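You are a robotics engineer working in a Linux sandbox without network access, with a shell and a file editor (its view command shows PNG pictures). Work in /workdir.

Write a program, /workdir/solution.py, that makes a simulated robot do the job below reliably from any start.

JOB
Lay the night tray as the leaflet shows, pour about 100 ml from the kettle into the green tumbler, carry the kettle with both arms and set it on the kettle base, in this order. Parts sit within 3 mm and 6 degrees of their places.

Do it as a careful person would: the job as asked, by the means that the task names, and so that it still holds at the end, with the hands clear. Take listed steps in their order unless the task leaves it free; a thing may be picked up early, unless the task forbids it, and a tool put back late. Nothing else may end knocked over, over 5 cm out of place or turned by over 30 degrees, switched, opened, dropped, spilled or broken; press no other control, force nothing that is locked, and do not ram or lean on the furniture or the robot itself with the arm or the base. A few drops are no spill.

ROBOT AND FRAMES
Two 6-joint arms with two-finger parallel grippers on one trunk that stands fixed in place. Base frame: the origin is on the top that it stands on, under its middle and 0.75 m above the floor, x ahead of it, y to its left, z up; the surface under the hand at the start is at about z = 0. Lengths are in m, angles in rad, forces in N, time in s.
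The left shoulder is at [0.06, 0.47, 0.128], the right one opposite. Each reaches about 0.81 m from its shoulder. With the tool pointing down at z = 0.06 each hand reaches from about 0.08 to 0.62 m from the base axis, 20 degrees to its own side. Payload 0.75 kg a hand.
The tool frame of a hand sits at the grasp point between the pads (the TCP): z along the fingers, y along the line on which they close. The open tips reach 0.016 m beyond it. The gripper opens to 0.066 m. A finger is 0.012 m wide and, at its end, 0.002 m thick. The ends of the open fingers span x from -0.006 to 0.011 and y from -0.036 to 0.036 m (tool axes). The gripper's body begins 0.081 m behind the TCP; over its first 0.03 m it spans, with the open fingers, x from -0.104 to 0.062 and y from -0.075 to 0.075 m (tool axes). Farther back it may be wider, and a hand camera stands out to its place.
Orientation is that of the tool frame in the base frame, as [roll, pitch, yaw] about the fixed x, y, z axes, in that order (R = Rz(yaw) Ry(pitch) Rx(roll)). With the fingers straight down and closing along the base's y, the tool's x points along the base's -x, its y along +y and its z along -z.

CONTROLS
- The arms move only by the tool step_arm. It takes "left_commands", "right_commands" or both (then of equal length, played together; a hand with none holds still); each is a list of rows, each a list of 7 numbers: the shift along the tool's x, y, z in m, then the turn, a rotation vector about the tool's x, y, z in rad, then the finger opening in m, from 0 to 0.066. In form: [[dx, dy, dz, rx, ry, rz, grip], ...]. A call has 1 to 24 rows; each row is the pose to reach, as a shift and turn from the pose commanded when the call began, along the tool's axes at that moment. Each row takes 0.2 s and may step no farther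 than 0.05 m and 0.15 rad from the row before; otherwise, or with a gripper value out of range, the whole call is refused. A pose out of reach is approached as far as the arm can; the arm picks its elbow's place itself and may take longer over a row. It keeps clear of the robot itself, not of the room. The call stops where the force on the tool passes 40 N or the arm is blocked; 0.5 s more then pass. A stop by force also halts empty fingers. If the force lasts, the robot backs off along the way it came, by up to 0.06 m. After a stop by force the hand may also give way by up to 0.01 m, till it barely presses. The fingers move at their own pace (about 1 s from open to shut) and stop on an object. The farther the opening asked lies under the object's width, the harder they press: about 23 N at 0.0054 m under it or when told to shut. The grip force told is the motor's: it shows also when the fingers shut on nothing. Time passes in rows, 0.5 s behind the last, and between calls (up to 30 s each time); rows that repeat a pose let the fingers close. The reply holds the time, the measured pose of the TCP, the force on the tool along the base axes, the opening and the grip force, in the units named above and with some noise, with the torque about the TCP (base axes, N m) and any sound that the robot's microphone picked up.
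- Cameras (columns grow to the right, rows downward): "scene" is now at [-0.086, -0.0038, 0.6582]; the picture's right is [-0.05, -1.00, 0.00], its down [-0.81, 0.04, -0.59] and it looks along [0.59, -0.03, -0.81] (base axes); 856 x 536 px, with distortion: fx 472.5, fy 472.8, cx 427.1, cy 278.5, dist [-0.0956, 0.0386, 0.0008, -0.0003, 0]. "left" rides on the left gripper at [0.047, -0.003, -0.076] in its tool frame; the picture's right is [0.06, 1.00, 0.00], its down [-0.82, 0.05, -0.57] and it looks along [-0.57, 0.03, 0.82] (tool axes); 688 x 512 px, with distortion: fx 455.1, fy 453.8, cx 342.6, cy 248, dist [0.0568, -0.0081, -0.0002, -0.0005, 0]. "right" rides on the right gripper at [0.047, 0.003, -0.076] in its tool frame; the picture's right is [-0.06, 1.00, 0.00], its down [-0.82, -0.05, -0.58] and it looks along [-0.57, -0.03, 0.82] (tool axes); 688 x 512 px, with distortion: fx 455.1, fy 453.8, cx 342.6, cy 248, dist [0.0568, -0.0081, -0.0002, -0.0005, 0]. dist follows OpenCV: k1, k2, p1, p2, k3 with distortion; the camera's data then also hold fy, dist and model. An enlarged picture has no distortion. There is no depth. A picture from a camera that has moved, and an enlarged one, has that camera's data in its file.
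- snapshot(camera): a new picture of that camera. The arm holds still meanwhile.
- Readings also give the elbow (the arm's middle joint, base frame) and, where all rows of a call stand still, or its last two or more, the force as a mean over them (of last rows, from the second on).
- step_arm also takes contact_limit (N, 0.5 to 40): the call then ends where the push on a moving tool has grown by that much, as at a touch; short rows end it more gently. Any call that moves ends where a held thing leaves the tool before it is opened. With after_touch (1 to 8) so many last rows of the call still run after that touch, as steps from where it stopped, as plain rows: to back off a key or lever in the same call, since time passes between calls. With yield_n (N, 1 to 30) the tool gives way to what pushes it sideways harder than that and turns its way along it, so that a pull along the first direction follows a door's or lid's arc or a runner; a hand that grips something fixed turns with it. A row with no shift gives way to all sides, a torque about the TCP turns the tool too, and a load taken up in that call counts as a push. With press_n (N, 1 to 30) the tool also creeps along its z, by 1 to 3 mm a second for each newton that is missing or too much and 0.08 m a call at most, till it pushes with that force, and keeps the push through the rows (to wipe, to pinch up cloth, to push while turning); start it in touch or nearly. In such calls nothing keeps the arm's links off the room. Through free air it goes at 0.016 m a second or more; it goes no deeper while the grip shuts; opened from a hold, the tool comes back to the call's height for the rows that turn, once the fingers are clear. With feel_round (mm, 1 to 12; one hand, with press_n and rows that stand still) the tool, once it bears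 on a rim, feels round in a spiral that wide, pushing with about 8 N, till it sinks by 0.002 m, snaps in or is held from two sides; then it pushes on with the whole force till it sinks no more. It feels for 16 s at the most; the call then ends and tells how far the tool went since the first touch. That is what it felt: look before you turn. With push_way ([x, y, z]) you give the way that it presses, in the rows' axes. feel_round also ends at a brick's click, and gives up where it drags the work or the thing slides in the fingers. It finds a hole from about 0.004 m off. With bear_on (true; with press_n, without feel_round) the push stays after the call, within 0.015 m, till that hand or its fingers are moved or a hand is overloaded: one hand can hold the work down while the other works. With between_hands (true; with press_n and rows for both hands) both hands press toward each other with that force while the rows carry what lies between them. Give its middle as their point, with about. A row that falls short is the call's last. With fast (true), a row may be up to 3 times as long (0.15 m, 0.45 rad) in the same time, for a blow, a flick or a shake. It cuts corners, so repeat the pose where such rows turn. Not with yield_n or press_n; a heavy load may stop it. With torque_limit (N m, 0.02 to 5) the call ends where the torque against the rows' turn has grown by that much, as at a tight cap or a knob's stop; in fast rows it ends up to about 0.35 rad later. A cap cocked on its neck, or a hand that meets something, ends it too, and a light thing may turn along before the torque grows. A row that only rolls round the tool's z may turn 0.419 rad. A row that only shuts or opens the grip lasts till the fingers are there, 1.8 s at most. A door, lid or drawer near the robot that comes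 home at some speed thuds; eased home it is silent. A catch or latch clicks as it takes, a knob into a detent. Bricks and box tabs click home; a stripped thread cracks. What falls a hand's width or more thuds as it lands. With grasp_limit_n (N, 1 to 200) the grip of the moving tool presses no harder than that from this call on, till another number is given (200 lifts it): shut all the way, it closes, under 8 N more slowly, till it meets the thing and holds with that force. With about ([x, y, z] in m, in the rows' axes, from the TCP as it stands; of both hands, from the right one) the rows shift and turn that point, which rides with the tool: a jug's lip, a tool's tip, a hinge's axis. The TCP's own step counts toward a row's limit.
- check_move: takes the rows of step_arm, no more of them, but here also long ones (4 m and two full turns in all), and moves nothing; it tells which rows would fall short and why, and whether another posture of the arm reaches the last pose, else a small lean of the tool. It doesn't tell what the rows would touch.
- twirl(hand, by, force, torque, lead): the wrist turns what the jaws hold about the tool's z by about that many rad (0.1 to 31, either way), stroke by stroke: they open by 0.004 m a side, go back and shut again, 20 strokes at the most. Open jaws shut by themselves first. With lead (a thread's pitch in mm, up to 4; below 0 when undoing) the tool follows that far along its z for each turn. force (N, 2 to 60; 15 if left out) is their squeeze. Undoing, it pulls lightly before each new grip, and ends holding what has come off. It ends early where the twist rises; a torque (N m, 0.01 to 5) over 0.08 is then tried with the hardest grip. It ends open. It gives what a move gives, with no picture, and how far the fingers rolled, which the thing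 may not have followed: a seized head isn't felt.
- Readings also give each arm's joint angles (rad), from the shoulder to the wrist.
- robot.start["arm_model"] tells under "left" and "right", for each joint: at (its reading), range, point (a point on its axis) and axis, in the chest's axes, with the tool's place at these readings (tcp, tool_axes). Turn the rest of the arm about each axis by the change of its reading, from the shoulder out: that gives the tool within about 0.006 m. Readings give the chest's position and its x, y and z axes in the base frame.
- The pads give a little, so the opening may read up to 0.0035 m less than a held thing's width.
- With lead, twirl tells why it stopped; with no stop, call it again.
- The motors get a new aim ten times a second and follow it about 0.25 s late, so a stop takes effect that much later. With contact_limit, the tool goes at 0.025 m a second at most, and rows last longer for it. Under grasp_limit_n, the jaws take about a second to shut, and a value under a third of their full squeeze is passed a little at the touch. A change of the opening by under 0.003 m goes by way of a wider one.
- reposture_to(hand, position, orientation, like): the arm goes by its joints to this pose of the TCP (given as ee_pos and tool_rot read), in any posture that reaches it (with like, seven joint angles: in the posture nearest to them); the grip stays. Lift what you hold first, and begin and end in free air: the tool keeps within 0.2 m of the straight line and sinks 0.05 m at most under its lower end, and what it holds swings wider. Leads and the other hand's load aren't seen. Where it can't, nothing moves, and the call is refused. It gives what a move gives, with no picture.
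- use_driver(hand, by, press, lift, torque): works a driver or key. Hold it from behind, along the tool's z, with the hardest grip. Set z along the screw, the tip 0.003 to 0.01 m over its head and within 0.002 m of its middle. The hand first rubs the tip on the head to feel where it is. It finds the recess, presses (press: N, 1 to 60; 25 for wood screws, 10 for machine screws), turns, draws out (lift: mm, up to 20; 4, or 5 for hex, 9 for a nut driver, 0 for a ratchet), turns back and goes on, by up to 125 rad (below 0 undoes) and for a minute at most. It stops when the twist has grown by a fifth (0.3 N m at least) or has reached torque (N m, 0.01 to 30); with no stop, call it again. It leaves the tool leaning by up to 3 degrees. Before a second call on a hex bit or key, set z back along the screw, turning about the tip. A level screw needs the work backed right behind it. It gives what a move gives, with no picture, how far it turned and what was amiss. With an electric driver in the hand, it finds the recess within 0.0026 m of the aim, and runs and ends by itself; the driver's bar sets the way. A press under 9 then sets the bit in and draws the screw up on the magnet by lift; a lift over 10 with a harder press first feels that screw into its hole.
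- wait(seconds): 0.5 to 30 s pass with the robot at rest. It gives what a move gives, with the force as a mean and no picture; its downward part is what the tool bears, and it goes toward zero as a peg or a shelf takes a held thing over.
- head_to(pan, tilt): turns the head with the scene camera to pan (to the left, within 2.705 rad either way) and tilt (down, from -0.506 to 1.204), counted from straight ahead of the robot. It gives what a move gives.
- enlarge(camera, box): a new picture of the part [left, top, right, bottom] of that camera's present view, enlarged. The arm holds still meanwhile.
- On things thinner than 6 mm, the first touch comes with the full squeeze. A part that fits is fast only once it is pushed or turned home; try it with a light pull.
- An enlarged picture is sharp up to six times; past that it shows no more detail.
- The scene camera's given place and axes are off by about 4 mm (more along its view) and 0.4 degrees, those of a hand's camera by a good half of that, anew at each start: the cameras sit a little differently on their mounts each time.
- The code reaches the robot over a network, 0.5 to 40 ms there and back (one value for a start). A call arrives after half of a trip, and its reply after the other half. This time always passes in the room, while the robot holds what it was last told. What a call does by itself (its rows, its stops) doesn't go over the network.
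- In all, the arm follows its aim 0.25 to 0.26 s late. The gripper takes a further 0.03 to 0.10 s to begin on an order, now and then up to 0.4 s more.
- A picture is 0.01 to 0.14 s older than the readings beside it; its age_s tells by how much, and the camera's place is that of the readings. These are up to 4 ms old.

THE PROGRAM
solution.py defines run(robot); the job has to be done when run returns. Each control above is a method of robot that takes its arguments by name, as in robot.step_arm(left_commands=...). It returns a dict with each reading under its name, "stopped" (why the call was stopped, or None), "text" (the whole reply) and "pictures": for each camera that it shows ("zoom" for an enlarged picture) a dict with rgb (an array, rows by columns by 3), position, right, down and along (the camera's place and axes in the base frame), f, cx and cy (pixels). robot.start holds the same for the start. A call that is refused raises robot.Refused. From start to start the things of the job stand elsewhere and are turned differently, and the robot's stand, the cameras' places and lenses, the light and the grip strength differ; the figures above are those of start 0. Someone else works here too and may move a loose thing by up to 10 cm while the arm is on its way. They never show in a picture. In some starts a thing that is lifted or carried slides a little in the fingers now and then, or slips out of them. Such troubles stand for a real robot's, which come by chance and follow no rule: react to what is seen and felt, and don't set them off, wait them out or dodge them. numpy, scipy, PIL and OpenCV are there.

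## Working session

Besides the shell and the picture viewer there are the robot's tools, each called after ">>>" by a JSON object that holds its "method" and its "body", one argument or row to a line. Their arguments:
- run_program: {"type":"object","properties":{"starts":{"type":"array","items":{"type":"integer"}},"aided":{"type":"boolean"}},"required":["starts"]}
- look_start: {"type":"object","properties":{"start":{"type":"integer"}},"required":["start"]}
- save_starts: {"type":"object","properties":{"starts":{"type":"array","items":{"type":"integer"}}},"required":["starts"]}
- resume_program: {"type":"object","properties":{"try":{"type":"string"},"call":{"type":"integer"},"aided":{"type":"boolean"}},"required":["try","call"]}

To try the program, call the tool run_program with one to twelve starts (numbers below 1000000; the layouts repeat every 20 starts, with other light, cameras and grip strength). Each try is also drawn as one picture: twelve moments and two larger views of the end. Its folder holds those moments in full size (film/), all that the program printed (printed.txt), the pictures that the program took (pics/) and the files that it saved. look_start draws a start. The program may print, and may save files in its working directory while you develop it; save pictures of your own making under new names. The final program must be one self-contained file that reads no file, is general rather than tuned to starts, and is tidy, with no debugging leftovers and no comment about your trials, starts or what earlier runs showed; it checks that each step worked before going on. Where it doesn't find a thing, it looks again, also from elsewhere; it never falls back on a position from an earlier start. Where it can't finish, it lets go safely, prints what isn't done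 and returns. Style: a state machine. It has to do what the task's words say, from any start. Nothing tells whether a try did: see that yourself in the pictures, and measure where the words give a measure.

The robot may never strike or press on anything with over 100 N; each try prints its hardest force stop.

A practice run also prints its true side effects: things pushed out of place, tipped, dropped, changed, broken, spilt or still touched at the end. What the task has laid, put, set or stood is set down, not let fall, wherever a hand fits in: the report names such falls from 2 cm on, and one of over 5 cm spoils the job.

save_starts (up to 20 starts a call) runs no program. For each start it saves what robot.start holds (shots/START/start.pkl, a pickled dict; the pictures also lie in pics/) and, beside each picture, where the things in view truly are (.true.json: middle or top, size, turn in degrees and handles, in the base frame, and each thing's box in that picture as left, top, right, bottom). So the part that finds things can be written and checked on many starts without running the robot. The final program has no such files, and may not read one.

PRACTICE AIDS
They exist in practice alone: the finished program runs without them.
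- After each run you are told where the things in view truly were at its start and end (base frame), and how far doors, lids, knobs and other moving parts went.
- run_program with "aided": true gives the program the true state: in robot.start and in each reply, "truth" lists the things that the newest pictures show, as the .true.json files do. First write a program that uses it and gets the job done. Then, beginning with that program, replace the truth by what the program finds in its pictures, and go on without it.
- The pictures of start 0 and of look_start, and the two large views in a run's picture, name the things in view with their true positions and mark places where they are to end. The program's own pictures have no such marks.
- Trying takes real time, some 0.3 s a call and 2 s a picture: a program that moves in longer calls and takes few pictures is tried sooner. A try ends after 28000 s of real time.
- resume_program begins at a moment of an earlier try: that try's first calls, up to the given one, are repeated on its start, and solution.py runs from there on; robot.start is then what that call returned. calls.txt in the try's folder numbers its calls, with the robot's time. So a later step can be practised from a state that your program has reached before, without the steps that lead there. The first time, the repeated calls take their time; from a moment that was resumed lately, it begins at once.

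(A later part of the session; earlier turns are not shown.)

>>> {"method": "run_program", "body": {
  "starts": [141,143,145,146,148,149,151,152,155,157,158,159]
}}

```text
start 141: the program ran to its end; ended at 603 s after 443 calls; force stops 0; side effects: none; picture: runs/027_start141/film.png
truly, at the start (base frame, m): bamboo night tray middle [0.223, 0.114, 0.008], turned -87.0 degrees; green tumbler middle [0.105, -0.055, 0.027], turned 80.0 degrees; camomile tin middle [0.273, -0.153, 0.039], turned 100.0 degrees; mini honey jar middle [0.366, -0.284, 0.023], turned -135.0 degrees; card holder middle [0.225, -0.27, 0.023], turned -90.0 degrees; good night card middle [0.305, -0.27, 0.038], turned -90.0 degrees; kettle middle [0.482, 0.208, 0.108], turned -93.0 degrees; kettle base middle [0.483, 0.235, 0.012], turned -93.0 degrees; kettle switch middle [0.478, 0.134, 0.197], turned to 0.0 degrees (shut 0.0, open 14.0); kettle lid middle [0.484, 0.236, 0.192], turned to -0.0 degrees (shut 0.0, open 80.0); mug middle [0.26, -0.495, 0.043], turned -125.0 degrees; lid middle [0.535, -0.67, 0.21], turned -80.0 degrees; mug middle [0.3, -0.635, 0.043], turned -140.0 degrees; night tray leaflet middle [0.512, -0.325, 0.133], turned -90.0 degrees; sugar pot middle [0.425, -0.595, 0.021], turned -90.0 degrees; glass middle [0.405, 0.394, 0.05], turned -70.0 degrees
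truly, at the end (base frame, m): bamboo night tray middle [0.221, 0.118, 0.008], turned -87.0 degrees; green tumbler middle [0.216, 0.194, 0.06], turned -103.0 degrees; camomile tin middle [0.245, 0.111, 0.036], turned 3.0 degrees; mini honey jar middle [0.251, 0.036, 0.028], turned -12.0 degrees; card holder middle [0.188, 0.067, 0.02], turned -86.0 degrees; good night card middle [0.19, 0.066, 0.049], turned -86.0 degrees; kettle middle [0.481, 0.21, 0.108], turned -94.0 degrees; kettle base middle [0.484, 0.236, 0.012], turned -93.0 degrees; mug middle [0.26, -0.495, 0.043], turned -125.0 degrees; kettle lid middle [0.484, 0.237, 0.192], turned to -0.0 degrees (shut 0.0, open 80.0); spray trigger middle [0.478, 0.524, 0.167], turned to -0.0 degrees (shut 0.0, open 20.0); glass middle [0.405, 0.394, 0.05], turned -70.0 degrees; kettle switch middle [0.476, 0.136, 0.197], turned to 0.0 degrees (shut 0.0, open 14.0); night board middle [0.264, -0.186, 0.011], turned -90.0 degrees; night tray leaflet middle [0.512, -0.325, 0.133], turned -90.0 degrees; spray bottle middle [0.456, 0.52, 0.103], turned -169.0 degrees
truly, parts that move: kettle switch turns from 0 (shut) to 14 (open) degrees: 0 at the start, 0 to 0 on the way, 0 at the end; kettle lid turns from 0 (shut) to 80 (open) degrees: -0 at the start, -0 to -0 on the way, -0 at the end; spray trigger turns from 0 (shut) to 20 (open) degrees: -0 at the start, -0 to -0 on the way, -0 at the end; kettle socket switch turns from 0 (shut) to 14 (open) degrees: 14 at the start, 14 to 14 on the way, 14 at the end
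107 ml are in the tumbler

start 143: the program ran to its end; ended at 630 s after 489 calls; force stops 0; side effects: none; picture: runs/027_start143/film.png
truly, at the start (base frame, m): bamboo night tray middle [0.265, 0.066, 0.008], turned -92.0 degrees; green tumbler middle [0.296, -0.121, 0.063], turned 175.0 degrees; camomile tin middle [0.228, -0.21, 0.039], turned 144.0 degrees; mini honey jar middle [0.171, -0.14, 0.026], turned -167.0 degrees; card holder middle [0.37, -0.342, 0.015], turned -104.0 degrees; good night card middle [0.305, -0.32, 0.038], turned -90.0 degrees; kettle middle [0.482, 0.158, 0.108], turned -93.0 degrees; kettle base middle [0.484, 0.185, 0.012], turned -93.0 degrees; coiled cord middle [0.423, 0.641, 0.264]; hair dryer middle [0.46, 0.624, 0.418], turned -89.0 degrees; spray trigger middle [0.452, 0.498, 0.167], turned to -0.0 degrees (shut 0.0, open 20.0); spray bottle middle [0.429, 0.494, 0.103], turned -170.0 degrees; kettle switch middle [0.478, 0.084, 0.197], turned to 0.0 degrees (shut 0.0, open 14.0); glass middle [0.405, 0.344, 0.05], turned -70.0 degrees; night board middle [0.265, -0.235, 0.011], turned -90.0 degrees; kettle lid middle [0.484, 0.186, 0.192], turned to -0.0 degrees (shut 0.0, open 80.0)
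truly, at the end (base frame, m): bamboo night tray middle [0.264, 0.068, 0.008], turned -92.0 degrees; green tumbler middle [0.268, 0.144, 0.06], turned 160.0 degrees; camomile tin middle [0.287, 0.06, 0.036], turned 88.0 degrees; mini honey jar middle [0.286, -0.017, 0.028], turned 143.0 degrees; card holder middle [0.226, 0.02, 0.02], turned -92.0 degrees; good night card middle [0.227, 0.021, 0.049], turned -92.0 degrees; kettle middle [0.482, 0.158, 0.108], turned -92.0 degrees; kettle base middle [0.484, 0.186, 0.012], turned -93.0 degrees; spray trigger middle [0.452, 0.498, 0.167], turned to -0.0 degrees (shut 0.0, open 20.0); mug middle [0.26, -0.545, 0.043], turned -125.0 degrees; coiled cord middle [0.423, 0.641, 0.264]; glass middle [0.405, 0.344, 0.05], turned -70.0 degrees; night board middle [0.265, -0.235, 0.011], turned -90.0 degrees; kettle lid middle [0.483, 0.185, 0.192], turned to -0.0 degrees (shut 0.0, open 80.0); spray bottle middle [0.429, 0.494, 0.103], turned -170.0 degrees; hair dryer middle [0.46, 0.624, 0.418], turned -89.0 degrees
truly, parts that move: spray trigger turns from 0 (shut) to 20 (open) degrees: -0 at the start, -0 to -0 on the way, -0 at the end; kettle switch turns from 0 (shut) to 14 (open) degrees: 0 at the start, 0 to 0 on the way, 0 at the end; kettle lid turns from 0 (shut) to 80 (open) degrees: -0 at the start, -0 to -0 on the way, -0 at the end; middle desk drawer slides from 0 (shut) to 350 (open) mm: 0 at the start, 0 to 0 on the way, 0 at the end; left desk drawer slides from 0 (shut) to 350 (open) mm: 0 at the start, 0 to 0 on the way, 0 at the end; kettle socket switch turns from 0 (shut) to 14 (open) degrees: 14 at the start, 14 to 14 on the way, 14 at the end
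105 ml are in the tumbler

start 145: the program ran to its end; ended at 648 s after 495 calls; force stops 0; side effects: none; picture: runs/027_start145/film.png
truly, at the start (base frame, m): bamboo night tray middle [0.199, 0.016, 0.008], turned -97.0 degrees; green tumbler middle [0.031, -0.108, 0.055], turned -106.0 degrees; camomile tin middle [0.323, -0.443, 0.031], turned 77.0 degrees; mini honey jar middle [0.371, -0.111, 0.023], turned -129.0 degrees; card holder middle [0.284, -0.161, 0.023], turned 57.0 degrees; good night card middle [0.255, -0.37, 0.038], turned -90.0 degrees; kettle middle [0.432, 0.108, 0.108], turned -93.0 degrees; kettle base middle [0.434, 0.135, 0.012], turned -93.0 degrees; coiled cord middle [0.373, 0.591, 0.264]; spray trigger middle [0.39, 0.418, 0.167], turned to -0.0 degrees (shut 0.0, open 20.0); kettle switch middle [0.428, 0.034, 0.197], turned to 0.0 degrees (shut 0.0, open 14.0); spray bottle middle [0.369, 0.408, 0.103], turned -154.0 degrees; red cloth middle [0.366, 0.514, 0.011], its own corners [[0.321, 0.45, 0.006], [0.303, 0.457, 0.007], [0.434, 0.487, 0.009], [0.447, 0.496, 0.006]], 44% lying open; tray middle [0.401, 0.485, 0.01], turned -81.0 degrees; glass middle [0.355, 0.294, 0.05], turned -70.0 degrees; night board middle [0.215, -0.285, 0.011], turned -90.0 degrees
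truly, at the end (base frame, m): bamboo night tray middle [0.2, 0.017, 0.008], turned -97.0 degrees; green tumbler middle [0.209, 0.09, 0.06], turned -175.0 degrees; camomile tin middle [0.223, 0.007, 0.036], turned -7.0 degrees; mini honey jar middle [0.216, -0.071, 0.028], turned -47.0 degrees; card holder middle [0.159, -0.028, 0.02], turned 83.0 degrees; good night card middle [0.157, -0.027, 0.049], turned -97.0 degrees; kettle middle [0.433, 0.109, 0.108], turned -92.0 degrees; kettle base middle [0.434, 0.136, 0.012], turned -93.0 degrees; spray trigger middle [0.39, 0.418, 0.167], turned to -0.0 degrees (shut 0.0, open 20.0); coiled cord middle [0.373, 0.591, 0.264]; spray bottle middle [0.369, 0.408, 0.103], turned -154.0 degrees; glass middle [0.355, 0.294, 0.05], turned -70.0 degrees; night board middle [0.213, -0.286, 0.011], turned -91.0 degrees; night tray leaflet middle [0.462, -0.425, 0.133], turned -90.0 degrees; kettle lid middle [0.434, 0.136, 0.192], turned to -0.0 degrees (shut 0.0, open 80.0); mug middle [0.21, -0.595, 0.043], turned -125.0 degrees
truly, parts that move: spray trigger turns from 0 (shut) to 20 (open) degrees: -0 at the start, -0 to -0 on the way, -0 at the end; kettle switch turns from 0 (shut) to 14 (open) degrees: 0 at the start, 0 to 0 on the way, 0 at the end; kettle lid turns from 0 (shut) to 80 (open) degrees: -0 at the start, -0 to -0 on the way, -0 at the end; kettle socket switch turns from 0 (shut) to 14 (open) degrees: 14 at the start, 14 to 14 on the way, 14 at the end
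56 ml are in the tumbler
99 ml are in the tumbler

start 146: the program ran to its end; ended at 566 s after 434 calls; force stops 0; side effects: none; picture: runs/027_start146/film.png
truly, at the start (base frame, m): bamboo night tray middle [0.264, 0.123, 0.008], turned -89.0 degrees; green tumbler middle [0.092, 0.093, 0.055], turned -42.0 degrees; camomile tin middle [0.201, -0.128, 0.039], turned 162.0 degrees; mini honey jar middle [0.242, -0.058, 0.031], turned -66.0 degrees; card holder middle [0.444, -0.052, 0.015], turned -43.0 degrees; good night card middle [0.305, -0.27, 0.038], turned -90.0 degrees; kettle middle [0.482, 0.208, 0.108], turned -93.0 degrees; kettle base middle [0.483, 0.235, 0.012], turned -93.0 degrees; kettle lid middle [0.484, 0.236, 0.192], turned to -0.0 degrees (shut 0.0, open 80.0); kettle switch middle [0.478, 0.134, 0.197], turned to 0.0 degrees (shut 0.0, open 14.0); mug middle [0.26, -0.495, 0.043], turned -125.0 degrees; lid middle [0.535, -0.67, 0.21], turned -80.0 degrees; mug middle [0.3, -0.635, 0.043], turned -140.0 degrees; night tray leaflet middle [0.512, -0.325, 0.133], turned -90.0 degrees; sugar pot middle [0.425, -0.595, 0.021], turned -90.0 degrees; glass middle [0.405, 0.394, 0.05], turned -70.0 degrees
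truly, at the end (base frame, m): bamboo night tray middle [0.265, 0.122, 0.008], turned -89.0 degrees; green tumbler middle [0.262, 0.197, 0.06], turned -25.0 degrees; camomile tin middle [0.289, 0.114, 0.036], turned -89.0 degrees; mini honey jar middle [0.292, 0.038, 0.028], turned -64.0 degrees; card holder middle [0.23, 0.072, 0.02], turned 91.0 degrees; good night card middle [0.23, 0.072, 0.049], turned -89.0 degrees; kettle middle [0.481, 0.21, 0.108], turned -92.0 degrees; kettle base middle [0.484, 0.236, 0.012], turned -93.0 degrees; mug middle [0.26, -0.495, 0.043], turned -125.0 degrees; kettle lid middle [0.482, 0.237, 0.192], turned to -0.0 degrees (shut 0.0, open 80.0); glass middle [0.405, 0.394, 0.05], turned -70.0 degrees; spray trigger middle [0.497, 0.525, 0.167], turned to -0.0 degrees (shut 0.0, open 20.0); night board middle [0.265, -0.185, 0.011], turned -90.0 degrees; night tray leaflet middle [0.512, -0.325, 0.133], turned -90.0 degrees; kettle switch middle [0.479, 0.135, 0.197], turned to 0.0 degrees (shut 0.0, open 14.0); mug middle [0.3, -0.635, 0.043], turned -140.0 degrees
truly, parts that move: kettle lid turns from 0 (shut) to 80 (open) degrees: -0 at the start, -0 to -0 on the way, -0 at the end; kettle switch turns from 0 (shut) to 14 (open) degrees: 0 at the start, 0 to 0 on the way, 0 at the end; spray trigger turns from 0 (shut) to 20 (open) degrees: -0 at the start, -0 to -0 on the way, -0 at the end; kettle socket switch turns from 0 (shut) to 14 (open) degrees: 14 at the start, 14 to 14 on the way, 14 at the end
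73 ml are in the tumbler
97 ml are in the tumbler

start 148: the program ran to its end; ended at 799 s after 633 calls; force stops 0; side effects: none; picture: runs/027_start148/film.png
truly, at the start (base frame, m): bamboo night tray middle [0.27, 0.121, 0.008], turned -94.0 degrees; green tumbler middle [0.434, -0.079, 0.028], turned -86.0 degrees; camomile tin middle [0.37, -0.185, 0.031], turned 92.0 degrees; mini honey jar middle [0.24, -0.129, 0.031], turned -85.0 degrees; card holder middle [0.362, -0.389, 0.015], turned 20.0 degrees; good night card middle [0.305, -0.27, 0.038], turned -90.0 degrees; kettle middle [0.482, 0.208, 0.108], turned -93.0 degrees; kettle base middle [0.483, 0.235, 0.012], turned -93.0 degrees; coiled cord middle [0.423, 0.691, 0.264]; spray trigger middle [0.501, 0.531, 0.167], turned to -0.0 degrees (shut 0.0, open 20.0); mug middle [0.26, -0.495, 0.043], turned -125.0 degrees; glass middle [0.405, 0.394, 0.05], turned -70.0 degrees; kettle lid middle [0.484, 0.236, 0.192], turned to -0.0 degrees (shut 0.0, open 80.0); lid middle [0.535, -0.67, 0.21], turned -80.0 degrees; mug middle [0.3, -0.635, 0.043], turned -140.0 degrees; spray bottle middle [0.479, 0.525, 0.103], turned -167.0 degrees
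truly, at the end (base frame, m): bamboo night tray middle [0.27, 0.122, 0.008], turned -94.0 degrees; green tumbler middle [0.276, 0.197, 0.06], turned -96.0 degrees; camomile tin middle [0.294, 0.113, 0.036], turned 176.0 degrees; mini honey jar middle [0.29, 0.036, 0.028], turned -29.0 degrees; card holder middle [0.232, 0.074, 0.02], turned 86.0 degrees; good night card middle [0.233, 0.074, 0.049], turned -94.0 degrees; kettle middle [0.484, 0.21, 0.108], turned -93.0 degrees; kettle base middle [0.484, 0.236, 0.012], turned -93.0 degrees; mug middle [0.26, -0.495, 0.043], turned -125.0 degrees; kettle lid middle [0.485, 0.237, 0.192], turned to -0.0 degrees (shut 0.0, open 80.0); glass middle [0.405, 0.394, 0.05], turned -70.0 degrees; spray trigger middle [0.501, 0.531, 0.167], turned to -0.0 degrees (shut 0.0, open 20.0); kettle switch middle [0.48, 0.135, 0.197], turned to 0.0 degrees (shut 0.0, open 14.0); night tray leaflet middle [0.511, -0.326, 0.133], turned -90.0 degrees; coiled cord middle [0.423, 0.691, 0.264]; night board middle [0.265, -0.185, 0.011], turned -90.0 degrees
truly, parts that move: spray trigger turns from 0 (shut) to 20 (open) degrees: -0 at the start, -0 to -0 on the way, -0 at the end; kettle lid turns from 0 (shut) to 80 (open) degrees: -0 at the start, -0 to -0 on the way, -0 at the end; kettle switch turns from 0 (shut) to 14 (open) degrees: 0 at the start, 0 to 0 on the way, 0 at the end; left desk drawer slides from 0 (shut) to 350 (open) mm: 0 at the start, 0 to 0 on the way, 0 at the end; middle desk drawer slides from 0 (shut) to 350 (open) mm: 0 at the start, 0 to 0 on the way, 0 at the end; hair dryer switch slides from 0 (shut) to 12 (open) mm: -0 at the start, -0 to -0 on the way, -0 at the end; kettle socket switch turns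 from 0 (shut) to 14 (open) degrees: 14 at the start, 14 to 14 on the way, 14 at the end
grasp: the fingers missed the tumbler
carry: no way to set the tumbler down
carry: no way to set the tumbler down
carry: no way to set the tumbler down
bring_kettle: the kettle has slid in the hands
101 ml are in the tumbler

start 149: the program ran to its end; ended at 598 s after 361 calls; force stops 0; side effects: none; picture: runs/027_start149/film.png
truly, at the start (base frame, m): bamboo night tray middle [0.26, 0.16, 0.008], turned -90.0 degrees; green tumbler middle [0.304, -0.026, 0.063], turned -169.0 degrees; camomile tin middle [0.464, 0.047, 0.031], turned 31.0 degrees; mini honey jar middle [0.157, 0.08, 0.023], turned 143.0 degrees; card holder middle [0.225, -0.22, 0.023], turned -90.0 degrees; good night card middle [0.305, -0.22, 0.038], turned -90.0 degrees; kettle middle [0.482, 0.258, 0.108], turned -93.0 degrees; kettle base middle [0.483, 0.285, 0.012], turned -93.0 degrees; kettle switch middle [0.478, 0.184, 0.197], turned to 0.0 degrees (shut 0.0, open 14.0); mug middle [0.26, -0.445, 0.043], turned -125.0 degrees; kettle lid middle [0.484, 0.286, 0.192], turned to -0.0 degrees (shut 0.0, open 80.0); lid middle [0.535, -0.62, 0.21], turned -80.0 degrees; mug middle [0.3, -0.585, 0.043], turned -140.0 degrees; sugar pot middle [0.425, -0.545, 0.021], turned -90.0 degrees; lid middle [0.53, -0.73, 0.21], turned -110.0 degrees; still water bottle middle [0.535, -0.62, 0.107], turned -80.0 degrees
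truly, at the end (base frame, m): bamboo night tray middle [0.26, 0.161, 0.008], turned -90.0 degrees; green tumbler middle [0.0, -0.331, 0.027], turned 79.0 degrees; camomile tin middle [0.285, 0.152, 0.036], turned 90.0 degrees; mini honey jar middle [0.287, 0.075, 0.028], turned 99.0 degrees; card holder middle [0.225, 0.111, 0.02], turned 90.0 degrees; good night card middle [0.224, 0.11, 0.049], turned -90.0 degrees; kettle middle [0.482, 0.258, 0.108], turned -93.0 degrees; kettle base middle [0.483, 0.285, 0.012], turned -93.0 degrees; mug middle [0.26, -0.445, 0.043], turned -125.0 degrees; kettle lid middle [0.484, 0.286, 0.192], turned to -0.0 degrees (shut 0.0, open 80.0); kettle switch middle [0.478, 0.184, 0.197], turned to 0.0 degrees (shut 0.0, open 14.0); glass middle [0.405, 0.444, 0.05], turned -70.0 degrees; spray trigger middle [0.452, 0.596, 0.167], turned to -0.0 degrees (shut 0.0, open 20.0); mug middle [0.3, -0.585, 0.043], turned -140.0 degrees; night tray leaflet middle [0.512, -0.275, 0.133], turned -90.0 degrees; night board middle [0.265, -0.135, 0.011], turned -90.0 degrees
truly, parts that move: kettle switch turns from 0 (shut) to 14 (open) degrees: 0 at the start, 0 to 0 on the way, 0 at the end; kettle lid turns from 0 (shut) to 80 (open) degrees: -0 at the start, -0 to -0 on the way, -0 at the end; spray trigger turns from 0 (shut) to 20 (open) degrees: -0 at the start, -0 to -0 on the way, -0 at the end
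carry: stopped in row 7 (left hand): the held thing left the tool; the commanded pose is now the measured one
grasp: an arm fell short of its pose
grasp: an arm fell short of its pose
reach: an arm fell short of its pose
reach: an arm fell short of its pose
grasp: an arm fell short of its pose
reach: an arm fell short of its pose
reach: an arm fell short of its pose
reach: an arm fell short of its pose
grasp: an arm fell short of its pose
grasp: an arm fell short of its pose
Not done: laying the tumbler, pouring 100 ml, carrying the kettle and setting it on its base

start 151: the program ran to its end; ended at 778 s after 598 calls; force stops 0; side effects: none; picture: runs/027_start151/film.png
truly, at the start (base frame, m): bamboo night tray middle [0.22, 0.145, 0.008], turned -5.0 degrees; green tumbler middle [0.436, -0.135, 0.027], turned -78.0 degrees; camomile tin middle [0.267, -0.124, 0.039], turned -123.0 degrees; mini honey jar middle [0.153, -0.194, 0.023], turned 107.0 degrees; card holder middle [0.172, -0.123, 0.02], turned 174.0 degrees; good night card middle [0.305, -0.32, 0.038], turned -90.0 degrees; kettle middle [0.482, 0.158, 0.108], turned -93.0 degrees; kettle base middle [0.483, 0.185, 0.012], turned -93.0 degrees; kettle lid middle [0.484, 0.186, 0.192], turned to -0.0 degrees (shut 0.0, open 80.0); kettle switch middle [0.478, 0.084, 0.197], turned to 0.0 degrees (shut 0.0, open 14.0); mug middle [0.26, -0.545, 0.043], turned -125.0 degrees; night tray leaflet middle [0.512, -0.375, 0.133], turned -90.0 degrees; mug middle [0.3, -0.685, 0.043], turned -140.0 degrees; lid middle [0.535, -0.72, 0.21], turned -80.0 degrees; sugar pot middle [0.425, -0.645, 0.021], turned -90.0 degrees; glass middle [0.405, 0.344, 0.05], turned -70.0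 degrees
truly, at the end (base frame, m): bamboo night tray middle [0.219, 0.145, 0.008], turned -5.0 degrees; green tumbler middle [0.144, 0.152, 0.06], turned 146.0 degrees; camomile tin middle [0.23, 0.168, 0.036], turned 176.0 degrees; mini honey jar middle [0.305, 0.164, 0.028], turned 177.0 degrees; card holder middle [0.266, 0.106, 0.02], turned 175.0 degrees; good night card middle [0.265, 0.105, 0.049], turned -5.0 degrees; kettle middle [0.482, 0.158, 0.108], turned -92.0 degrees; kettle base middle [0.484, 0.186, 0.012], turned -93.0 degrees; spray trigger middle [0.463, 0.478, 0.167], turned to -0.0 degrees (shut 0.0, open 20.0); mug middle [0.26, -0.545, 0.043], turned -125.0 degrees; coiled cord middle [0.423, 0.641, 0.264]; glass middle [0.405, 0.344, 0.05], turned -70.0 degrees; kettle lid middle [0.483, 0.185, 0.192], turned to -0.0 degrees (shut 0.0, open 80.0); night board middle [0.264, -0.235, 0.011], turned -90.0 degrees; spray bottle middle [0.44, 0.474, 0.103], turned -170.0 degrees; hair dryer middle [0.46, 0.624, 0.418], turned -89.0 degrees
truly, parts that move: kettle lid turns from 0 (shut) to 80 (open) degrees: -0 at the start, -0 to -0 on the way, -0 at the end; kettle switch turns from 0 (shut) to 14 (open) degrees: 0 at the start, 0 to 0 on the way, 0 at the end; spray trigger turns from 0 (shut) to 20 (open) degrees: -0 at the start, -0 to -0 on the way, -0 at the end; hair dryer switch slides from 0 (shut) to 12 (open) mm: -0 at the start, -0 to -0 on the way, -0 at the end; left desk drawer slides from 0 (shut) to 350 (open) mm: 0 at the start, 0 to 0 on the way, 0 at the end; middle desk drawer slides from 0 (shut) to 350 (open) mm: 0 at the start, 0 to 0 on the way, 0 at the end; kettle socket switch turns from 0 (shut) to 14 (open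) degrees: 14 at the start, 14 to 14 on the way, 14 at the end
93 ml are in the tumbler

start 152: the program ran to its end; ended at 511 s after 392 calls; force stops 0; side effects: none; picture: runs/027_start152/film.png
truly, at the start (base frame, m): bamboo night tray middle [0.26, 0.06, 0.008], turned -90.0 degrees; green tumbler middle [0.152, -0.045, 0.055], turned -1.0 degrees; camomile tin middle [0.464, -0.023, 0.031], turned 113.0 degrees; mini honey jar middle [0.365, -0.163, 0.023], turned 147.0 degrees; card holder middle [0.089, -0.166, 0.015], turned 41.0 degrees; good night card middle [0.305, -0.32, 0.038], turned -90.0 degrees; kettle middle [0.482, 0.158, 0.108], turned -93.0 degrees; kettle base middle [0.483, 0.185, 0.012], turned -93.0 degrees; kettle lid middle [0.484, 0.186, 0.192], turned to -0.0 degrees (shut 0.0, open 80.0); kettle switch middle [0.478, 0.084, 0.197], turned to 0.0 degrees (shut 0.0, open 14.0); mug middle [0.26, -0.545, 0.043], turned -125.0 degrees; night tray leaflet middle [0.512, -0.375, 0.133], turned -90.0 degrees; mug middle [0.3, -0.685, 0.043], turned -140.0 degrees; lid middle [0.535, -0.72, 0.21], turned -80.0 degrees; glass middle [0.405, 0.344, 0.05], turned -70.0 degrees; sugar pot middle [0.425, -0.645, 0.021], turned -90.0 degrees
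truly, at the end (base frame, m): bamboo night tray middle [0.258, 0.059, 0.008], turned -90.0 degrees; green tumbler middle [0.258, 0.133, 0.06], turned 41.0 degrees; camomile tin middle [0.282, 0.051, 0.036], turned 90.0 degrees; mini honey jar middle [0.283, -0.026, 0.028], turned -95.0 degrees; card holder middle [0.223, 0.009, 0.02], turned -90.0 degrees; good night card middle [0.222, 0.009, 0.049], turned -90.0 degrees; kettle middle [0.483, 0.16, 0.108], turned -94.0 degrees; kettle base middle [0.484, 0.186, 0.012], turned -93.0 degrees; mug middle [0.26, -0.545, 0.043], turned -125.0 degrees; coiled cord middle [0.423, 0.641, 0.264]; glass middle [0.405, 0.344, 0.05], turned -70.0 degrees; kettle lid middle [0.484, 0.187, 0.192], turned to -0.0 degrees (shut 0.0, open 80.0); night board middle [0.263, -0.236, 0.011], turned -91.0 degrees; spray trigger middle [0.526, 0.489, 0.167], turned to -0.0 degrees (shut 0.0, open 20.0); hair dryer middle [0.46, 0.624, 0.418], turned -89.0 degrees; night tray leaflet middle [0.512, -0.375, 0.133], turned -90.0 degrees
truly, parts that move: kettle lid turns from 0 (shut) to 80 (open) degrees: -0 at the start, -0 to -0 on the way, -0 at the end; kettle switch turns from 0 (shut) to 14 (open) degrees: 0 at the start, 0 to 0 on the way, 0 at the end; hair dryer switch slides from 0 (shut) to 12 (open) mm: -0 at the start, -0 to -0 on the way, -0 at the end; spray trigger turns from 0 (shut) to 20 (open) degrees: -0 at the start, -0 to -0 on the way, -0 at the end; left desk drawer slides from 0 (shut) to 350 (open) mm: 0 at the start, 0 to 0 on the way, 0 at the end; middle desk drawer slides from 0 (shut) to 350 (open) mm: 0 at the start, 0 to 0 on the way, 0 at the end; wall socket switch turns from 0 (shut) to 14 (open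) degrees: 0 at the start, 0 to 0 on the way, 0 at the end; kettle socket switch turns from 0 (shut) to 14 (open) degrees: 14 at the start, 14 to 14 on the way, 14 at the end
99 ml are in the tumbler

start 155: the program ran to its end; ended at 541 s after 424 calls; force stops 0; side effects: none; picture: runs/027_start155/film.png
truly, at the start (base frame, m): bamboo night tray middle [0.249, 0.075, 0.008], turned -85.0 degrees; green tumbler middle [0.275, -0.113, 0.063], turned -105.0 degrees; camomile tin middle [0.366, -0.239, 0.035], turned -166.0 degrees; mini honey jar middle [0.161, -0.096, 0.023], turned -110.0 degrees; card holder middle [0.082, -0.202, 0.015], turned -90.0 degrees; good night card middle [0.305, -0.32, 0.038], turned -90.0 degrees; kettle middle [0.482, 0.158, 0.108], turned -93.0 degrees; kettle base middle [0.483, 0.185, 0.012], turned -93.0 degrees; spray trigger middle [0.434, 0.486, 0.167], turned to -0.0 degrees (shut 0.0, open 20.0); coiled cord middle [0.423, 0.641, 0.264]; spray bottle middle [0.413, 0.478, 0.103], turned -161.0 degrees; mug middle [0.26, -0.545, 0.043], turned -125.0 degrees; night tray leaflet middle [0.512, -0.375, 0.133], turned -90.0 degrees; glass middle [0.405, 0.344, 0.05], turned -70.0 degrees; mug middle [0.3, -0.685, 0.043], turned -140.0 degrees; red cloth middle [0.424, 0.584, 0.011], its own corners [[0.37, 0.526, 0.006], [0.354, 0.536, 0.007], [0.488, 0.548, 0.009], [0.502, 0.556, 0.006]], 44% lying open
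truly, at the end (base frame, m): bamboo night tray middle [0.247, 0.073, 0.008], turned -86.0 degrees; green tumbler middle [0.241, 0.147, 0.06], turned -100.0 degrees; camomile tin middle [0.272, 0.068, 0.036], turned -176.0 degrees; mini honey jar middle [0.279, -0.01, 0.028], turned 60.0 degrees; card holder middle [0.217, 0.022, 0.02], turned -86.0 degrees; good night card middle [0.219, 0.021, 0.049], turned -86.0 degrees; kettle middle [0.481, 0.159, 0.108], turned -93.0 degrees; kettle base middle [0.484, 0.186, 0.012], turned -93.0 degrees; spray trigger middle [0.434, 0.486, 0.167], turned to -0.0 degrees (shut 0.0, open 20.0); mug middle [0.26, -0.545, 0.043], turned -125.0 degrees; coiled cord middle [0.423, 0.641, 0.264]; glass middle [0.405, 0.344, 0.05], turned -70.0 degrees; spray bottle middle [0.413, 0.478, 0.103], turned -161.0 degrees; kettle lid middle [0.483, 0.186, 0.192], turned to -0.0 degrees (shut 0.0, open 80.0); night board middle [0.264, -0.235, 0.011], turned -90.0 degrees; hair dryer middle [0.46, 0.624, 0.418], turned -89.0 degrees
truly, parts that move: spray trigger turns from 0 (shut) to 20 (open) degrees: -0 at the start, -0 to -0 on the way, -0 at the end; kettle lid turns from 0 (shut) to 80 (open) degrees: -0 at the start, -0 to -0 on the way, -0 at the end; kettle switch turns from 0 (shut) to 14 (open) degrees: 0 at the start, 0 to 0 on the way, 0 at the end; middle desk drawer slides from 0 (shut) to 350 (open) mm: 0 at the start, 0 to 0 on the way, 0 at the end; left desk drawer slides from 0 (shut) to 350 (open) mm: 0 at the start, 0 to 0 on the way, 0 at the end; kettle socket switch turns from 0 (shut) to 14 (open) degrees: 14 at the start, 14 to 14 on the way, 14 at the end
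105 ml are in the tumbler

start 157: the program ran to its end; ended at 736 s after 568 calls; force stops 0; side effects: none; picture: runs/027_start157/film.png
truly, at the start (base frame, m): bamboo night tray middle [0.26, 0.16, 0.008], turned -90.0 degrees; green tumbler middle [0.131, 0.12, 0.055], turned -68.0 degrees; camomile tin middle [0.101, 0.015, 0.031], turned 152.0 degrees; mini honey jar middle [0.379, -0.059, 0.02], turned 89.0 degrees; card holder middle [0.387, -0.258, 0.015], turned -90.0 degrees; good night card middle [0.305, -0.22, 0.038], turned -90.0 degrees; kettle middle [0.482, 0.258, 0.108], turned -93.0 degrees; kettle base middle [0.483, 0.285, 0.012], turned -93.0 degrees; kettle lid middle [0.484, 0.286, 0.192], turned to -0.0 degrees (shut 0.0, open 80.0); kettle switch middle [0.478, 0.184, 0.197], turned to 0.0 degrees (shut 0.0, open 14.0); mug middle [0.26, -0.445, 0.043], turned -125.0 degrees; lid middle [0.535, -0.62, 0.21], turned -80.0 degrees; mug middle [0.3, -0.585, 0.043], turned -140.0 degrees; sugar pot middle [0.425, -0.545, 0.021], turned -90.0 degrees; lid middle [0.53, -0.73, 0.21], turned -110.0 degrees; still water bottle middle [0.535, -0.62, 0.107], turned -80.0 degrees
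truly, at the end (base frame, m): bamboo night tray middle [0.262, 0.161, 0.008], turned -89.0 degrees; green tumbler middle [0.261, 0.235, 0.06], turned -52.0 degrees; camomile tin middle [0.287, 0.153, 0.036], turned -179.0 degrees; mini honey jar middle [0.289, 0.076, 0.028], turned 179.0 degrees; card holder middle [0.228, 0.111, 0.02], turned 91.0 degrees; good night card middle [0.228, 0.109, 0.049], turned -89.0 degrees; kettle middle [0.481, 0.258, 0.108], turned -93.0 degrees; kettle base middle [0.484, 0.286, 0.012], turned -93.0 degrees; mug middle [0.26, -0.445, 0.043], turned -125.0 degrees; kettle lid middle [0.483, 0.286, 0.192], turned to -0.0 degrees (shut 0.0, open 80.0); kettle switch middle [0.478, 0.184, 0.197], turned to 0.0 degrees (shut 0.0, open 14.0); glass middle [0.405, 0.444, 0.05], turned -70.0 degrees; mug middle [0.3, -0.585, 0.043], turned -140.0 degrees; night tray leaflet middle [0.512, -0.275, 0.133], turned -90.0 degrees; teaspoon middle [0.2, -0.645, 0.007], turned 94.0 degrees; night board middle [0.265, -0.135, 0.011], turned -90.0 degrees
truly, parts that move: kettle lid turns from 0 (shut) to 80 (open) degrees: -0 at the start, -0 to -0 on the way, -0 at the end; kettle switch turns from 0 (shut) to 14 (open) degrees: 0 at the start, 0 to 0 on the way, 0 at the end; spray trigger turns from 0 (shut) to 20 (open) degrees: -0 at the start, -0 to -0 on the way, -0 at the end; middle desk drawer slides from 0 (shut) to 350 (open) mm: 0 at the start, 0 to 0 on the way, 0 at the end; left desk drawer slides from 0 (shut) to 350 (open) mm: 0 at the start, 0 to 0 on the way, 0 at the end; kettle socket switch turns from 0 (shut) to 14 (open) degrees: 14 at the start, 14 to 14 on the way, 14 at the end
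107 ml are in the tumbler

start 158: the program ran to its end; ended at 557 s after 437 calls; force stops 0; side effects: none; picture: runs/027_start158/film.png
truly, at the start (base frame, m): bamboo night tray middle [0.228, 0.171, 0.008], turned -77.0 degrees; green tumbler middle [0.268, -0.103, 0.063], turned 112.0 degrees; camomile tin middle [0.37, -0.029, 0.035], turned -135.0 degrees; mini honey jar middle [0.109, -0.032, 0.023], turned 33.0 degrees; card holder middle [0.201, -0.062, 0.023], turned -86.0 degrees; good night card middle [0.305, -0.22, 0.038], turned -90.0 degrees; kettle middle [0.482, 0.258, 0.108], turned -93.0 degrees; kettle base middle [0.483, 0.285, 0.012], turned -93.0 degrees; kettle switch middle [0.478, 0.184, 0.197], turned to 0.0 degrees (shut 0.0, open 14.0); kettle lid middle [0.484, 0.286, 0.192], turned to -0.0 degrees (shut 0.0, open 80.0); mug middle [0.26, -0.445, 0.043], turned -125.0 degrees; lid middle [0.535, -0.62, 0.21], turned -80.0 degrees; mug middle [0.3, -0.585, 0.043], turned -140.0 degrees; sugar pot middle [0.425, -0.545, 0.021], turned -90.0 degrees; still water bottle middle [0.535, -0.62, 0.107], turned -80.0 degrees; night tray leaflet middle [0.512, -0.275, 0.133], turned -90.0 degrees
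truly, at the end (base frame, m): bamboo night tray middle [0.229, 0.17, 0.008], turned -77.0 degrees; green tumbler middle [0.213, 0.242, 0.06], turned 107.0 degrees; camomile tin middle [0.255, 0.168, 0.036], turned -78.0 degrees; mini honey jar middle [0.274, 0.093, 0.028], turned -57.0 degrees; card holder middle [0.206, 0.114, 0.02], turned 103.0 degrees; good night card middle [0.206, 0.113, 0.049], turned -77.0 degrees; kettle middle [0.482, 0.258, 0.108], turned -95.0 degrees; kettle base middle [0.483, 0.286, 0.012], turned -93.0 degrees; mug middle [0.26, -0.445, 0.043], turned -125.0 degrees; kettle lid middle [0.485, 0.286, 0.192], turned to -0.0 degrees (shut 0.0, open 80.0); kettle switch middle [0.475, 0.184, 0.197], turned to 0.0 degrees (shut 0.0, open 14.0); glass middle [0.405, 0.444, 0.05], turned -70.0 degrees; mug middle [0.3, -0.585, 0.043], turned -140.0 degrees; night tray leaflet middle [0.512, -0.275, 0.133], turned -90.0 degrees; teaspoon middle [0.2, -0.645, 0.007], turned 94.0 degrees; night board middle [0.264, -0.135, 0.011], turned -90.0 degrees
truly, parts that move: kettle switch turns from 0 (shut) to 14 (open) degrees: 0 at the start, 0 to 0 on the way, 0 at the end; kettle lid turns from 0 (shut) to 80 (open) degrees: -0 at the start, -0 to -0 on the way, -0 at the end; spray trigger turns from 0 (shut) to 20 (open) degrees: -0 at the start, -0 to -0 on the way, -0 at the end; kettle socket switch turns from 0 (shut) to 14 (open) degrees: 14 at the start, 14 to 14 on the way, 14 at the end
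99 ml are in the tumbler

start 159: the program ran to its end; ended at 674 s after 541 calls; force stops 0; side effects: none; picture: runs/027_start159/film.png
truly, at the start (base frame, m): bamboo night tray middle [0.225, 0.111, 0.008], turned -102.0 degrees; green tumbler middle [0.265, -0.09, 0.063], turned -90.0 degrees; camomile tin middle [0.388, -0.107, 0.022], turned 133.0 degrees; mini honey jar middle [0.365, -0.06, 0.023], turned -43.0 degrees; card holder middle [0.347, -0.365, 0.015], turned 95.0 degrees; good night card middle [0.305, -0.27, 0.038], turned -90.0 degrees; kettle middle [0.482, 0.208, 0.108], turned -93.0 degrees; kettle base middle [0.483, 0.235, 0.012], turned -93.0 degrees; kettle switch middle [0.478, 0.134, 0.197], turned to 0.0 degrees (shut 0.0, open 14.0); mug middle [0.26, -0.495, 0.043], turned -125.0 degrees; kettle lid middle [0.484, 0.236, 0.192], turned to -0.0 degrees (shut 0.0, open 80.0); lid middle [0.535, -0.67, 0.21], turned -80.0 degrees; mug middle [0.3, -0.635, 0.043], turned -140.0 degrees; night tray leaflet middle [0.512, -0.325, 0.133], turned -90.0 degrees; sugar pot middle [0.425, -0.595, 0.021], turned -90.0 degrees; still water bottle middle [0.535, -0.67, 0.107], turned -80.0 degrees
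truly, at the end (base frame, m): bamboo night tray middle [0.225, 0.112, 0.008], turned -102.0 degrees; green tumbler middle [0.24, 0.185, 0.06], turned -100.0 degrees; camomile tin middle [0.246, 0.1, 0.036], turned -103.0 degrees; mini honey jar middle [0.232, 0.023, 0.028], turned -160.0 degrees; card holder middle [0.179, 0.07, 0.02], turned 78.0 degrees; good night card middle [0.18, 0.071, 0.049], turned -102.0 degrees; kettle middle [0.484, 0.209, 0.108], turned -92.0 degrees; kettle base middle [0.484, 0.236, 0.012], turned -93.0 degrees; spray trigger middle [0.431, 0.516, 0.167], turned to -0.0 degrees (shut 0.0, open 20.0); mug middle [0.26, -0.495, 0.043], turned -125.0 degrees; kettle lid middle [0.484, 0.236, 0.192], turned to -0.0 degrees (shut 0.0, open 80.0); glass middle [0.405, 0.394, 0.05], turned -70.0 degrees; spray bottle middle [0.411, 0.507, 0.103], turned -156.0 degrees; night board middle [0.265, -0.185, 0.011], turned -90.0 degrees; coiled cord middle [0.423, 0.691, 0.264]; kettle switch middle [0.481, 0.135, 0.197], turned to 0.0 degrees (shut 0.0, open 14.0)
truly, parts that move: kettle switch turns from 0 (shut) to 14 (open) degrees: 0 at the start, 0 to 0 on the way, 0 at the end; kettle lid turns from 0 (shut) to 80 (open) degrees: -0 at the start, -0 to -0 on the way, -0 at the end; spray trigger turns from 0 (shut) to 20 (open) degrees: -0 at the start, -0 to -0 on the way, -0 at the end; hair dryer switch slides from 0 (shut) to 12 (open) mm: -0 at the start, -0 to -0 on the way, -0 at the end; left desk drawer slides from 0 (shut) to 350 (open) mm: 0 at the start, 0 to 0 on the way, 0 at the end; middle desk drawer slides from 0 (shut) to 350 (open) mm: 0 at the start, 0 to 0 on the way, 0 at the end; kettle socket switch turns from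 0 (shut) to 14 (open) degrees: 14 at the start, 14 to 14 on the way, 14 at the end
tilt: the kettle has slid in the hands
0 ml are in the tumbler
73 ml are in the tumbler
fill: the kettle cannot be tilted farther
154 ml are in the tumbler
```

```bash
cd /workdir
cat src/j_water.py; cat dev/k18.py; ls runs/027_start159/pics/*.png | sed 's#.*/##;s/.png//' | awk -F_ '$1>300' | tr '\n' ' '; echo; awk '$1>300{printf "%s:%s:%s ",$1,$2,substr($4,1,3)}' runs/027_start159/calls.txt
```

```text
# ---------------------------------------------------------------------------------- the water

WANTED_ML, LEAST_ML = 100, 88
FLOOR, BORE = 0.01, ([0, 0.11], [0.0232, 0.0266])  # inside the tumbler: its floor, and radius by height
LEVELS = np.arange(-45, 95) * MM  # the first water shows at the near side of the floor, as if it were lower
NO_WATER = LEVELS[0]


def millilitres(level):
    return max(0.0, math.pi * np.interp((FLOOR + level) / 2, *BORE) ** 2 * (level - FLOOR) * 1e6)


class Gauge:
    """Reads the water's level from the head: water makes the green tumbler bluer, up to its surface's far edge."""

    def __init__(self, eyes, overview, tumbler, kettle, level):
        self.eyes, self.overview, self.tumbler, self.kettle = eyes, overview, tumbler, kettle
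        angles = heading(origin(tumbler.pose) - origin(overview.pose)) + np.linspace(-45, 45, 41) * DEG
        arc = np.stack([np.cos(angles), np.sin(angles), 0 * angles], -1)
        self.points = origin(tumbler.pose) + np.interp(LEVELS, *BORE)[:, None, None] * arc + LEVELS[:, None, None] * Z
        self.level_before, self.before = level, None

    def blueness(self):
        """A new picture's blueness on the far wall, as [level, place]; NaN where the wall is hidden."""
        view = self.eyes.zoom(self.overview, self.tumbler.middle(), 0.07)
        view.hide(placed(self.kettle.pose, KETTLE_POINTS))
        pixels = view.project(self.points)
        _, green, blue = np.moveaxis(np.log(view.sample(pixels, 2.0) + 4), -1, 0)
        return np.where(view.in_sight(pixels.reshape(-1, 2)).reshape(green.shape), blue - green, np.nan)

    @staticmethod
    def shows_flow(first, second):
        """Whether two pictures with the kettle at rest differ as only running water makes them."""
        change = np.abs(second - first)[np.isfinite(second - first)]
        if change.size < 0.3 * first.size:
            raise Trouble("the tumbler is out of the head's sight")
        return (change > max(0.085, 16 * np.quantile(change, 0.25))).sum() > 15

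    def level(self, blueness):
        """The height up to which most of the wall has become bluer; the narrow stream is left out."""
        wet = np.nan_to_num(np.clip((blueness - self.before) / 0.06, 0, 1) - 0.45, nan=-0.05)
        wet = median_filter(wet, (1, 11)).mean(1)
        above = LEVELS >= self.level_before
        return LEVELS[above][np.cumsum(wet[above]).argmax()]


# independent look at the water: tray zooms before and after the pour (arms parked), with 70/100/130 ml marks
import sys,glob,json
sys.path.insert(0,'/workdir/dev')
exec(open('/workdir/dev/solution_022.py').read())
import importlib; D=importlib.import_module(sys.argv[2] if len(sys.argv)>2 else 'k17').D
from scipy.optimize import brentq
tiles=[]
for s,d in D.items():
    run=f'/workdir/runs/{sys.argv[1]}_start{s}'
    js=sorted([j for j in glob.glob(run+'/pics/*.json') if 'true' not in j],key=lambda j:int(j.split('/')[-1].split('_')[0]))
    trays=[js[k+1] for k in range(1,len(js)-1) if js[k].endswith('scene.json') and js[k+1].endswith('zoom.json')]
    num=lambda j:int(j.split('/')[-1].split('_')[0])
    def load(j):
        p=json.load(open(j));p['rgb']=cv2.imread(j[:-5]+'.png')[:,:,::-1];return View(p)
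    gaps=np.diff([num(j) for j in trays]); k=max(range(len(gaps)),key=lambda k:gaps[k]+0*k)
    a,b=load(trays[k]),load(trays[-1])
    guess=shift(mm(*d[1],5))
    def fit(v):
        ms=[Match(TUMBLER_SHAPE,shift(mm(x,y,0))@guess,[v],([.006,.006,.002],.01),(.006,.004,.003,.002,.001),.016,np.eye(4)) for x in(-6,0,6) for y in(-6,0,6)]
        return max(ms,key=lambda m:m.quality).pose
    pa,pb=fit(a),fit(b)
    def crop(v,p):
        c=v.project(placed(p,mm(0,0,55)));g=v.grain(origin(p));u=np.mgrid[-70:70:.4,-44:44:.4]*MM/g
        return v.sample(np.dstack([c[0]+u[1],c[1]+u[0]]),1.0),lambda pts:(v.project(pts)-c)*g/MM/.4+[110,175]
    (ia,_),(ib,to)=crop(a,pa),crop(b,pb)
    bl=lambda i:np.log(i[...,2]+4)-np.log(i[...,1]+4)
    diff=np.clip(128+(bl(ib)-bl(ia))*600,0,255).astype(np.uint8); diff=np.dstack(3*[cv2.GaussianBlur(diff,(0,0),2)])
    ang=heading(origin(pb)-origin(b.pose))+np.linspace(-80,80,41)*DEG; arc=np.c_[np.cos(ang),np.sin(ang),0*ang]
    for ml,col in((70,(255,0,0)),(100,(0,255,0)),(130,(0,0,255))):
        z=brentq(lambda z:millilitres(z)-ml,.011,.11); px=to(origin(pb)+arc*np.interp(z,*BORE)+z*Z)
        for u in px[::4]: cv2.circle(diff,tuple(np.int32(u)),2,col,-1)
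    im=np.clip(ib[...,::-1]*110/ib.mean(),0,255).astype(np.uint8); t=np.hstack([im,diff]); cv2.putText(t,str(s),(4,22),0,.8,(0,255,255),2); tiles.append(t)
while len(tiles)%4: tiles.append(0*tiles[0])
cv2.imwrite('/workdir/v/a.png',np.vstack([np.hstack(tiles[k:k+4]) for k in range(0,len(tiles),4)]))
301_left 302_zoom 307_scene 308_zoom 309_zoom 313_left 314_right 315_zoom 323_left 324_right 325_zoom 332_left 333_right 334_zoom 335_zoom 346_left 347_right 348_zoom 349_zoom 350_zoom 352_zoom 354_zoom 356_zoom 358_zoom 360_zoom 362_zoom 364_zoom 366_zoom 368_zoom 370_zoom 372_zoom 374_zoom 376_zoom 378_zoom 380_zoom 383_zoom 385_zoom 387_zoom 389_zoom 391_zoom 393_zoom 395_zoom 398_left 399_right 400_zoom 401_left 402_right 403_zoom 405_left 406_right 407_zoom 408_left 409_right 410_zoom 415_zoom 417_zoom 419_zoom 421_zoom 423_zoom 426_zoom 428_zoom 430_zoom 432_zoom 434_zoom 436_zoom 438_zoom 440_zoom 442_zoom 443_zoom 446_zoom 448_zoom 450_zoom 452_zoom 454_zoom 456_zoom 459_zoom 461_zoom 464_zoom 466_zoom 468_zoom 472_zoom 474_zoom 478_zoom 480_zoom 482_zoom 484_zoom 486_zoom 488_zoom 490_zoom 492_zoom 493_zoom 495_left 496_right 497_zoom 498_left 499_right 500_zoom 502_left 503_right 504_zoom 505_left 506_right 507_zoom 512_zoom 527_left 528_right 529_zoom 536_left 537_right 538_zoom 541_left 542_right 543_zoom 549_left 550_right 551_zoom 556_left 557_right 558_zoom 560_left 561_right 562_zoom 564_left 565_right 566_zoom 572_left 573_right 574_zoom 583_scene 584_zoom 585_zoom 
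301:479.9:ste 302:482.7:ste 303:485.4:ste 304:488.0:ste 305:489.9:ste 306:491.5:ste 307:492.9:ste 308:492.9:sna 309:492.9:sna 310:492.9:enl 311:493.0:enl 312:493.1:enl 313:494.2:ste 314:494.2:enl 315:496.0:wai 316:496.0:enl 317:497.4:ste 318:497.4:enl 319:499.1:wai 320:499.1:enl 321:500.8:ste 322:500.8:enl 323:502.5:wai 324:502.5:enl 325:503.9:ste 326:503.9:enl 327:505.6:wai 328:505.7:enl 329:506.8:ste 330:506.8:enl 331:508.6:wai 332:508.6:enl 333:509.8:ste 334:509.8:enl 335:511.6:wai 336:511.6:enl 337:512.9:ste 338:513.0:enl 339:514.7:wai 340:514.7:enl 341:516.0:ste 342:516.1:enl 343:517.8:wai 344:517.8:enl 345:519.2:ste 346:519.2:enl 347:520.9:wai 348:520.9:enl 349:522.1:ste 350:522.1:enl 351:523.8:wai 352:523.8:enl 353:525.2:ste 354:525.2:enl 355:526.9:wai 356:527.0:enl 357:528.1:ste 358:529.2:wai 359:529.2:sna 360:529.2:sna 361:529.2:enl 362:529.3:sna 363:529.4:sna 364:529.4:enl 365:532.4:ste 366:532.4:sna 367:532.4:sna 368:532.5:enl 369:532.5:sna 370:532.5:sna 371:532.6:enl 372:534.9:ste 373:535.6:ste 374:536.4:ste 375:538.9:wai 376:538.9:enl 377:539.8:ste 378:539.8:enl 379:541.0:ste 380:541.0:enl 381:542.7:wai 382:542.7:enl 383:543.9:ste 384:543.9:enl 385:545.6:wai 386:545.7:enl 387:546.9:ste 388:546.9:enl 389:548.7:wai 390:548.7:enl 391:549.9:ste 392:549.9:enl 393:551.6:wai 394:551.6:enl 395:552.8:ste 396:552.8:enl 397:554.5:wai 398:554.5:enl 399:555.5:ste 400:555.5:enl 401:557.2:wai 402:557.2:enl 403:557.3:enl 404:558.1:ste 405:559.4:wai 406:559.5:enl 407:560.8:wai 408:560.8:enl 409:562.1:wai 410:562.1:enl 411:563.5:wai 412:563.5:enl 413:564.8:wai 414:564.8:enl 415:566.2:wai 416:566.2:enl 417:566.9:ste 418:568.2:wai 419:568.2:enl 420:569.6:wai 421:569.6:enl 422:570.3:ste 423:571.6:wai 424:571.6:enl 425:573.0:wai 426:573.0:enl 427:574.3:wai 428:574.3:enl 429:575.1:ste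 430:576.4:wai 431:576.4:enl 432:577.7:wai 433:577.7:enl 434:579.3:ste 435:580.0:ste 436:582.5:wai 437:582.5:enl 438:583.3:ste 439:583.3:enl 440:584.3:ste 441:584.3:enl 442:586.0:wai 443:586.0:enl 444:587.0:ste 445:587.0:enl 446:588.7:wai 447:588.7:enl 448:589.8:ste 449:589.8:enl 450:591.5:wai 451:591.5:enl 452:591.6:enl 453:592.7:wai 454:592.7:sna 455:592.7:sna 456:592.7:enl 457:592.8:sna 458:592.8:sna 459:592.9:enl 460:594.8:ste 461:594.8:sna 462:594.8:sna 463:594.8:enl 464:594.9:sna 465:594.9:sna 466:594.9:enl 467:598.5:ste 468:599.3:ste 469:600.0:ste 470:602.5:wai 471:602.5:enl 472:603.9:ste 473:605.4:ste 474:607.1:ste 475:609.2:ste 476:611.2:ste 477:612.7:ste 478:614.3:ste 479:615.9:ste 480:617.2:ste 481:618.6:ste 482:620.3:ste 483:622.7:ste 484:625.8:ste 485:625.8:sna 486:625.9:sna 487:625.9:enl 488:628.5:ste 489:631.0:ste 490:633.1:ste 491:634.6:ste 492:636.1:ste 493:637.0:ste 494:637.0:sna 495:637.0:sna 496:637.0:enl 497:638.0:ste 498:638.0:sna 499:638.1:sna 500:638.1:enl 501:639.1:ste 502:639.8:ste 503:640.5:ste 504:641.4:ste 505:642.4:ste 506:642.4:sna 507:642.4:sna 508:642.4:enl 509:643.8:ste 510:644.5:ste 511:645.5:ste 512:646.4:ste 513:646.4:sna 514:646.4:sna 515:646.4:enl 516:647.4:ste 517:647.5:sna 518:647.5:sna 519:647.5:enl 520:648.5:ste 521:648.5:sna 522:648.5:sna 523:648.5:enl 524:649.6:ste 525:650.4:ste 526:651.2:ste 527:651.9:ste 528:652.6:ste 529:652.6:sna 530:652.6:sna 531:652.7:enl 532:655.2:ste 533:656.2:wai 534:658.3:ste 535:660.0:ste 536:664.8:ste 537:669.1:ste 538:673.5:ste 539:673.5:sna 540:673.5:enl 541:673.9:enl 
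```

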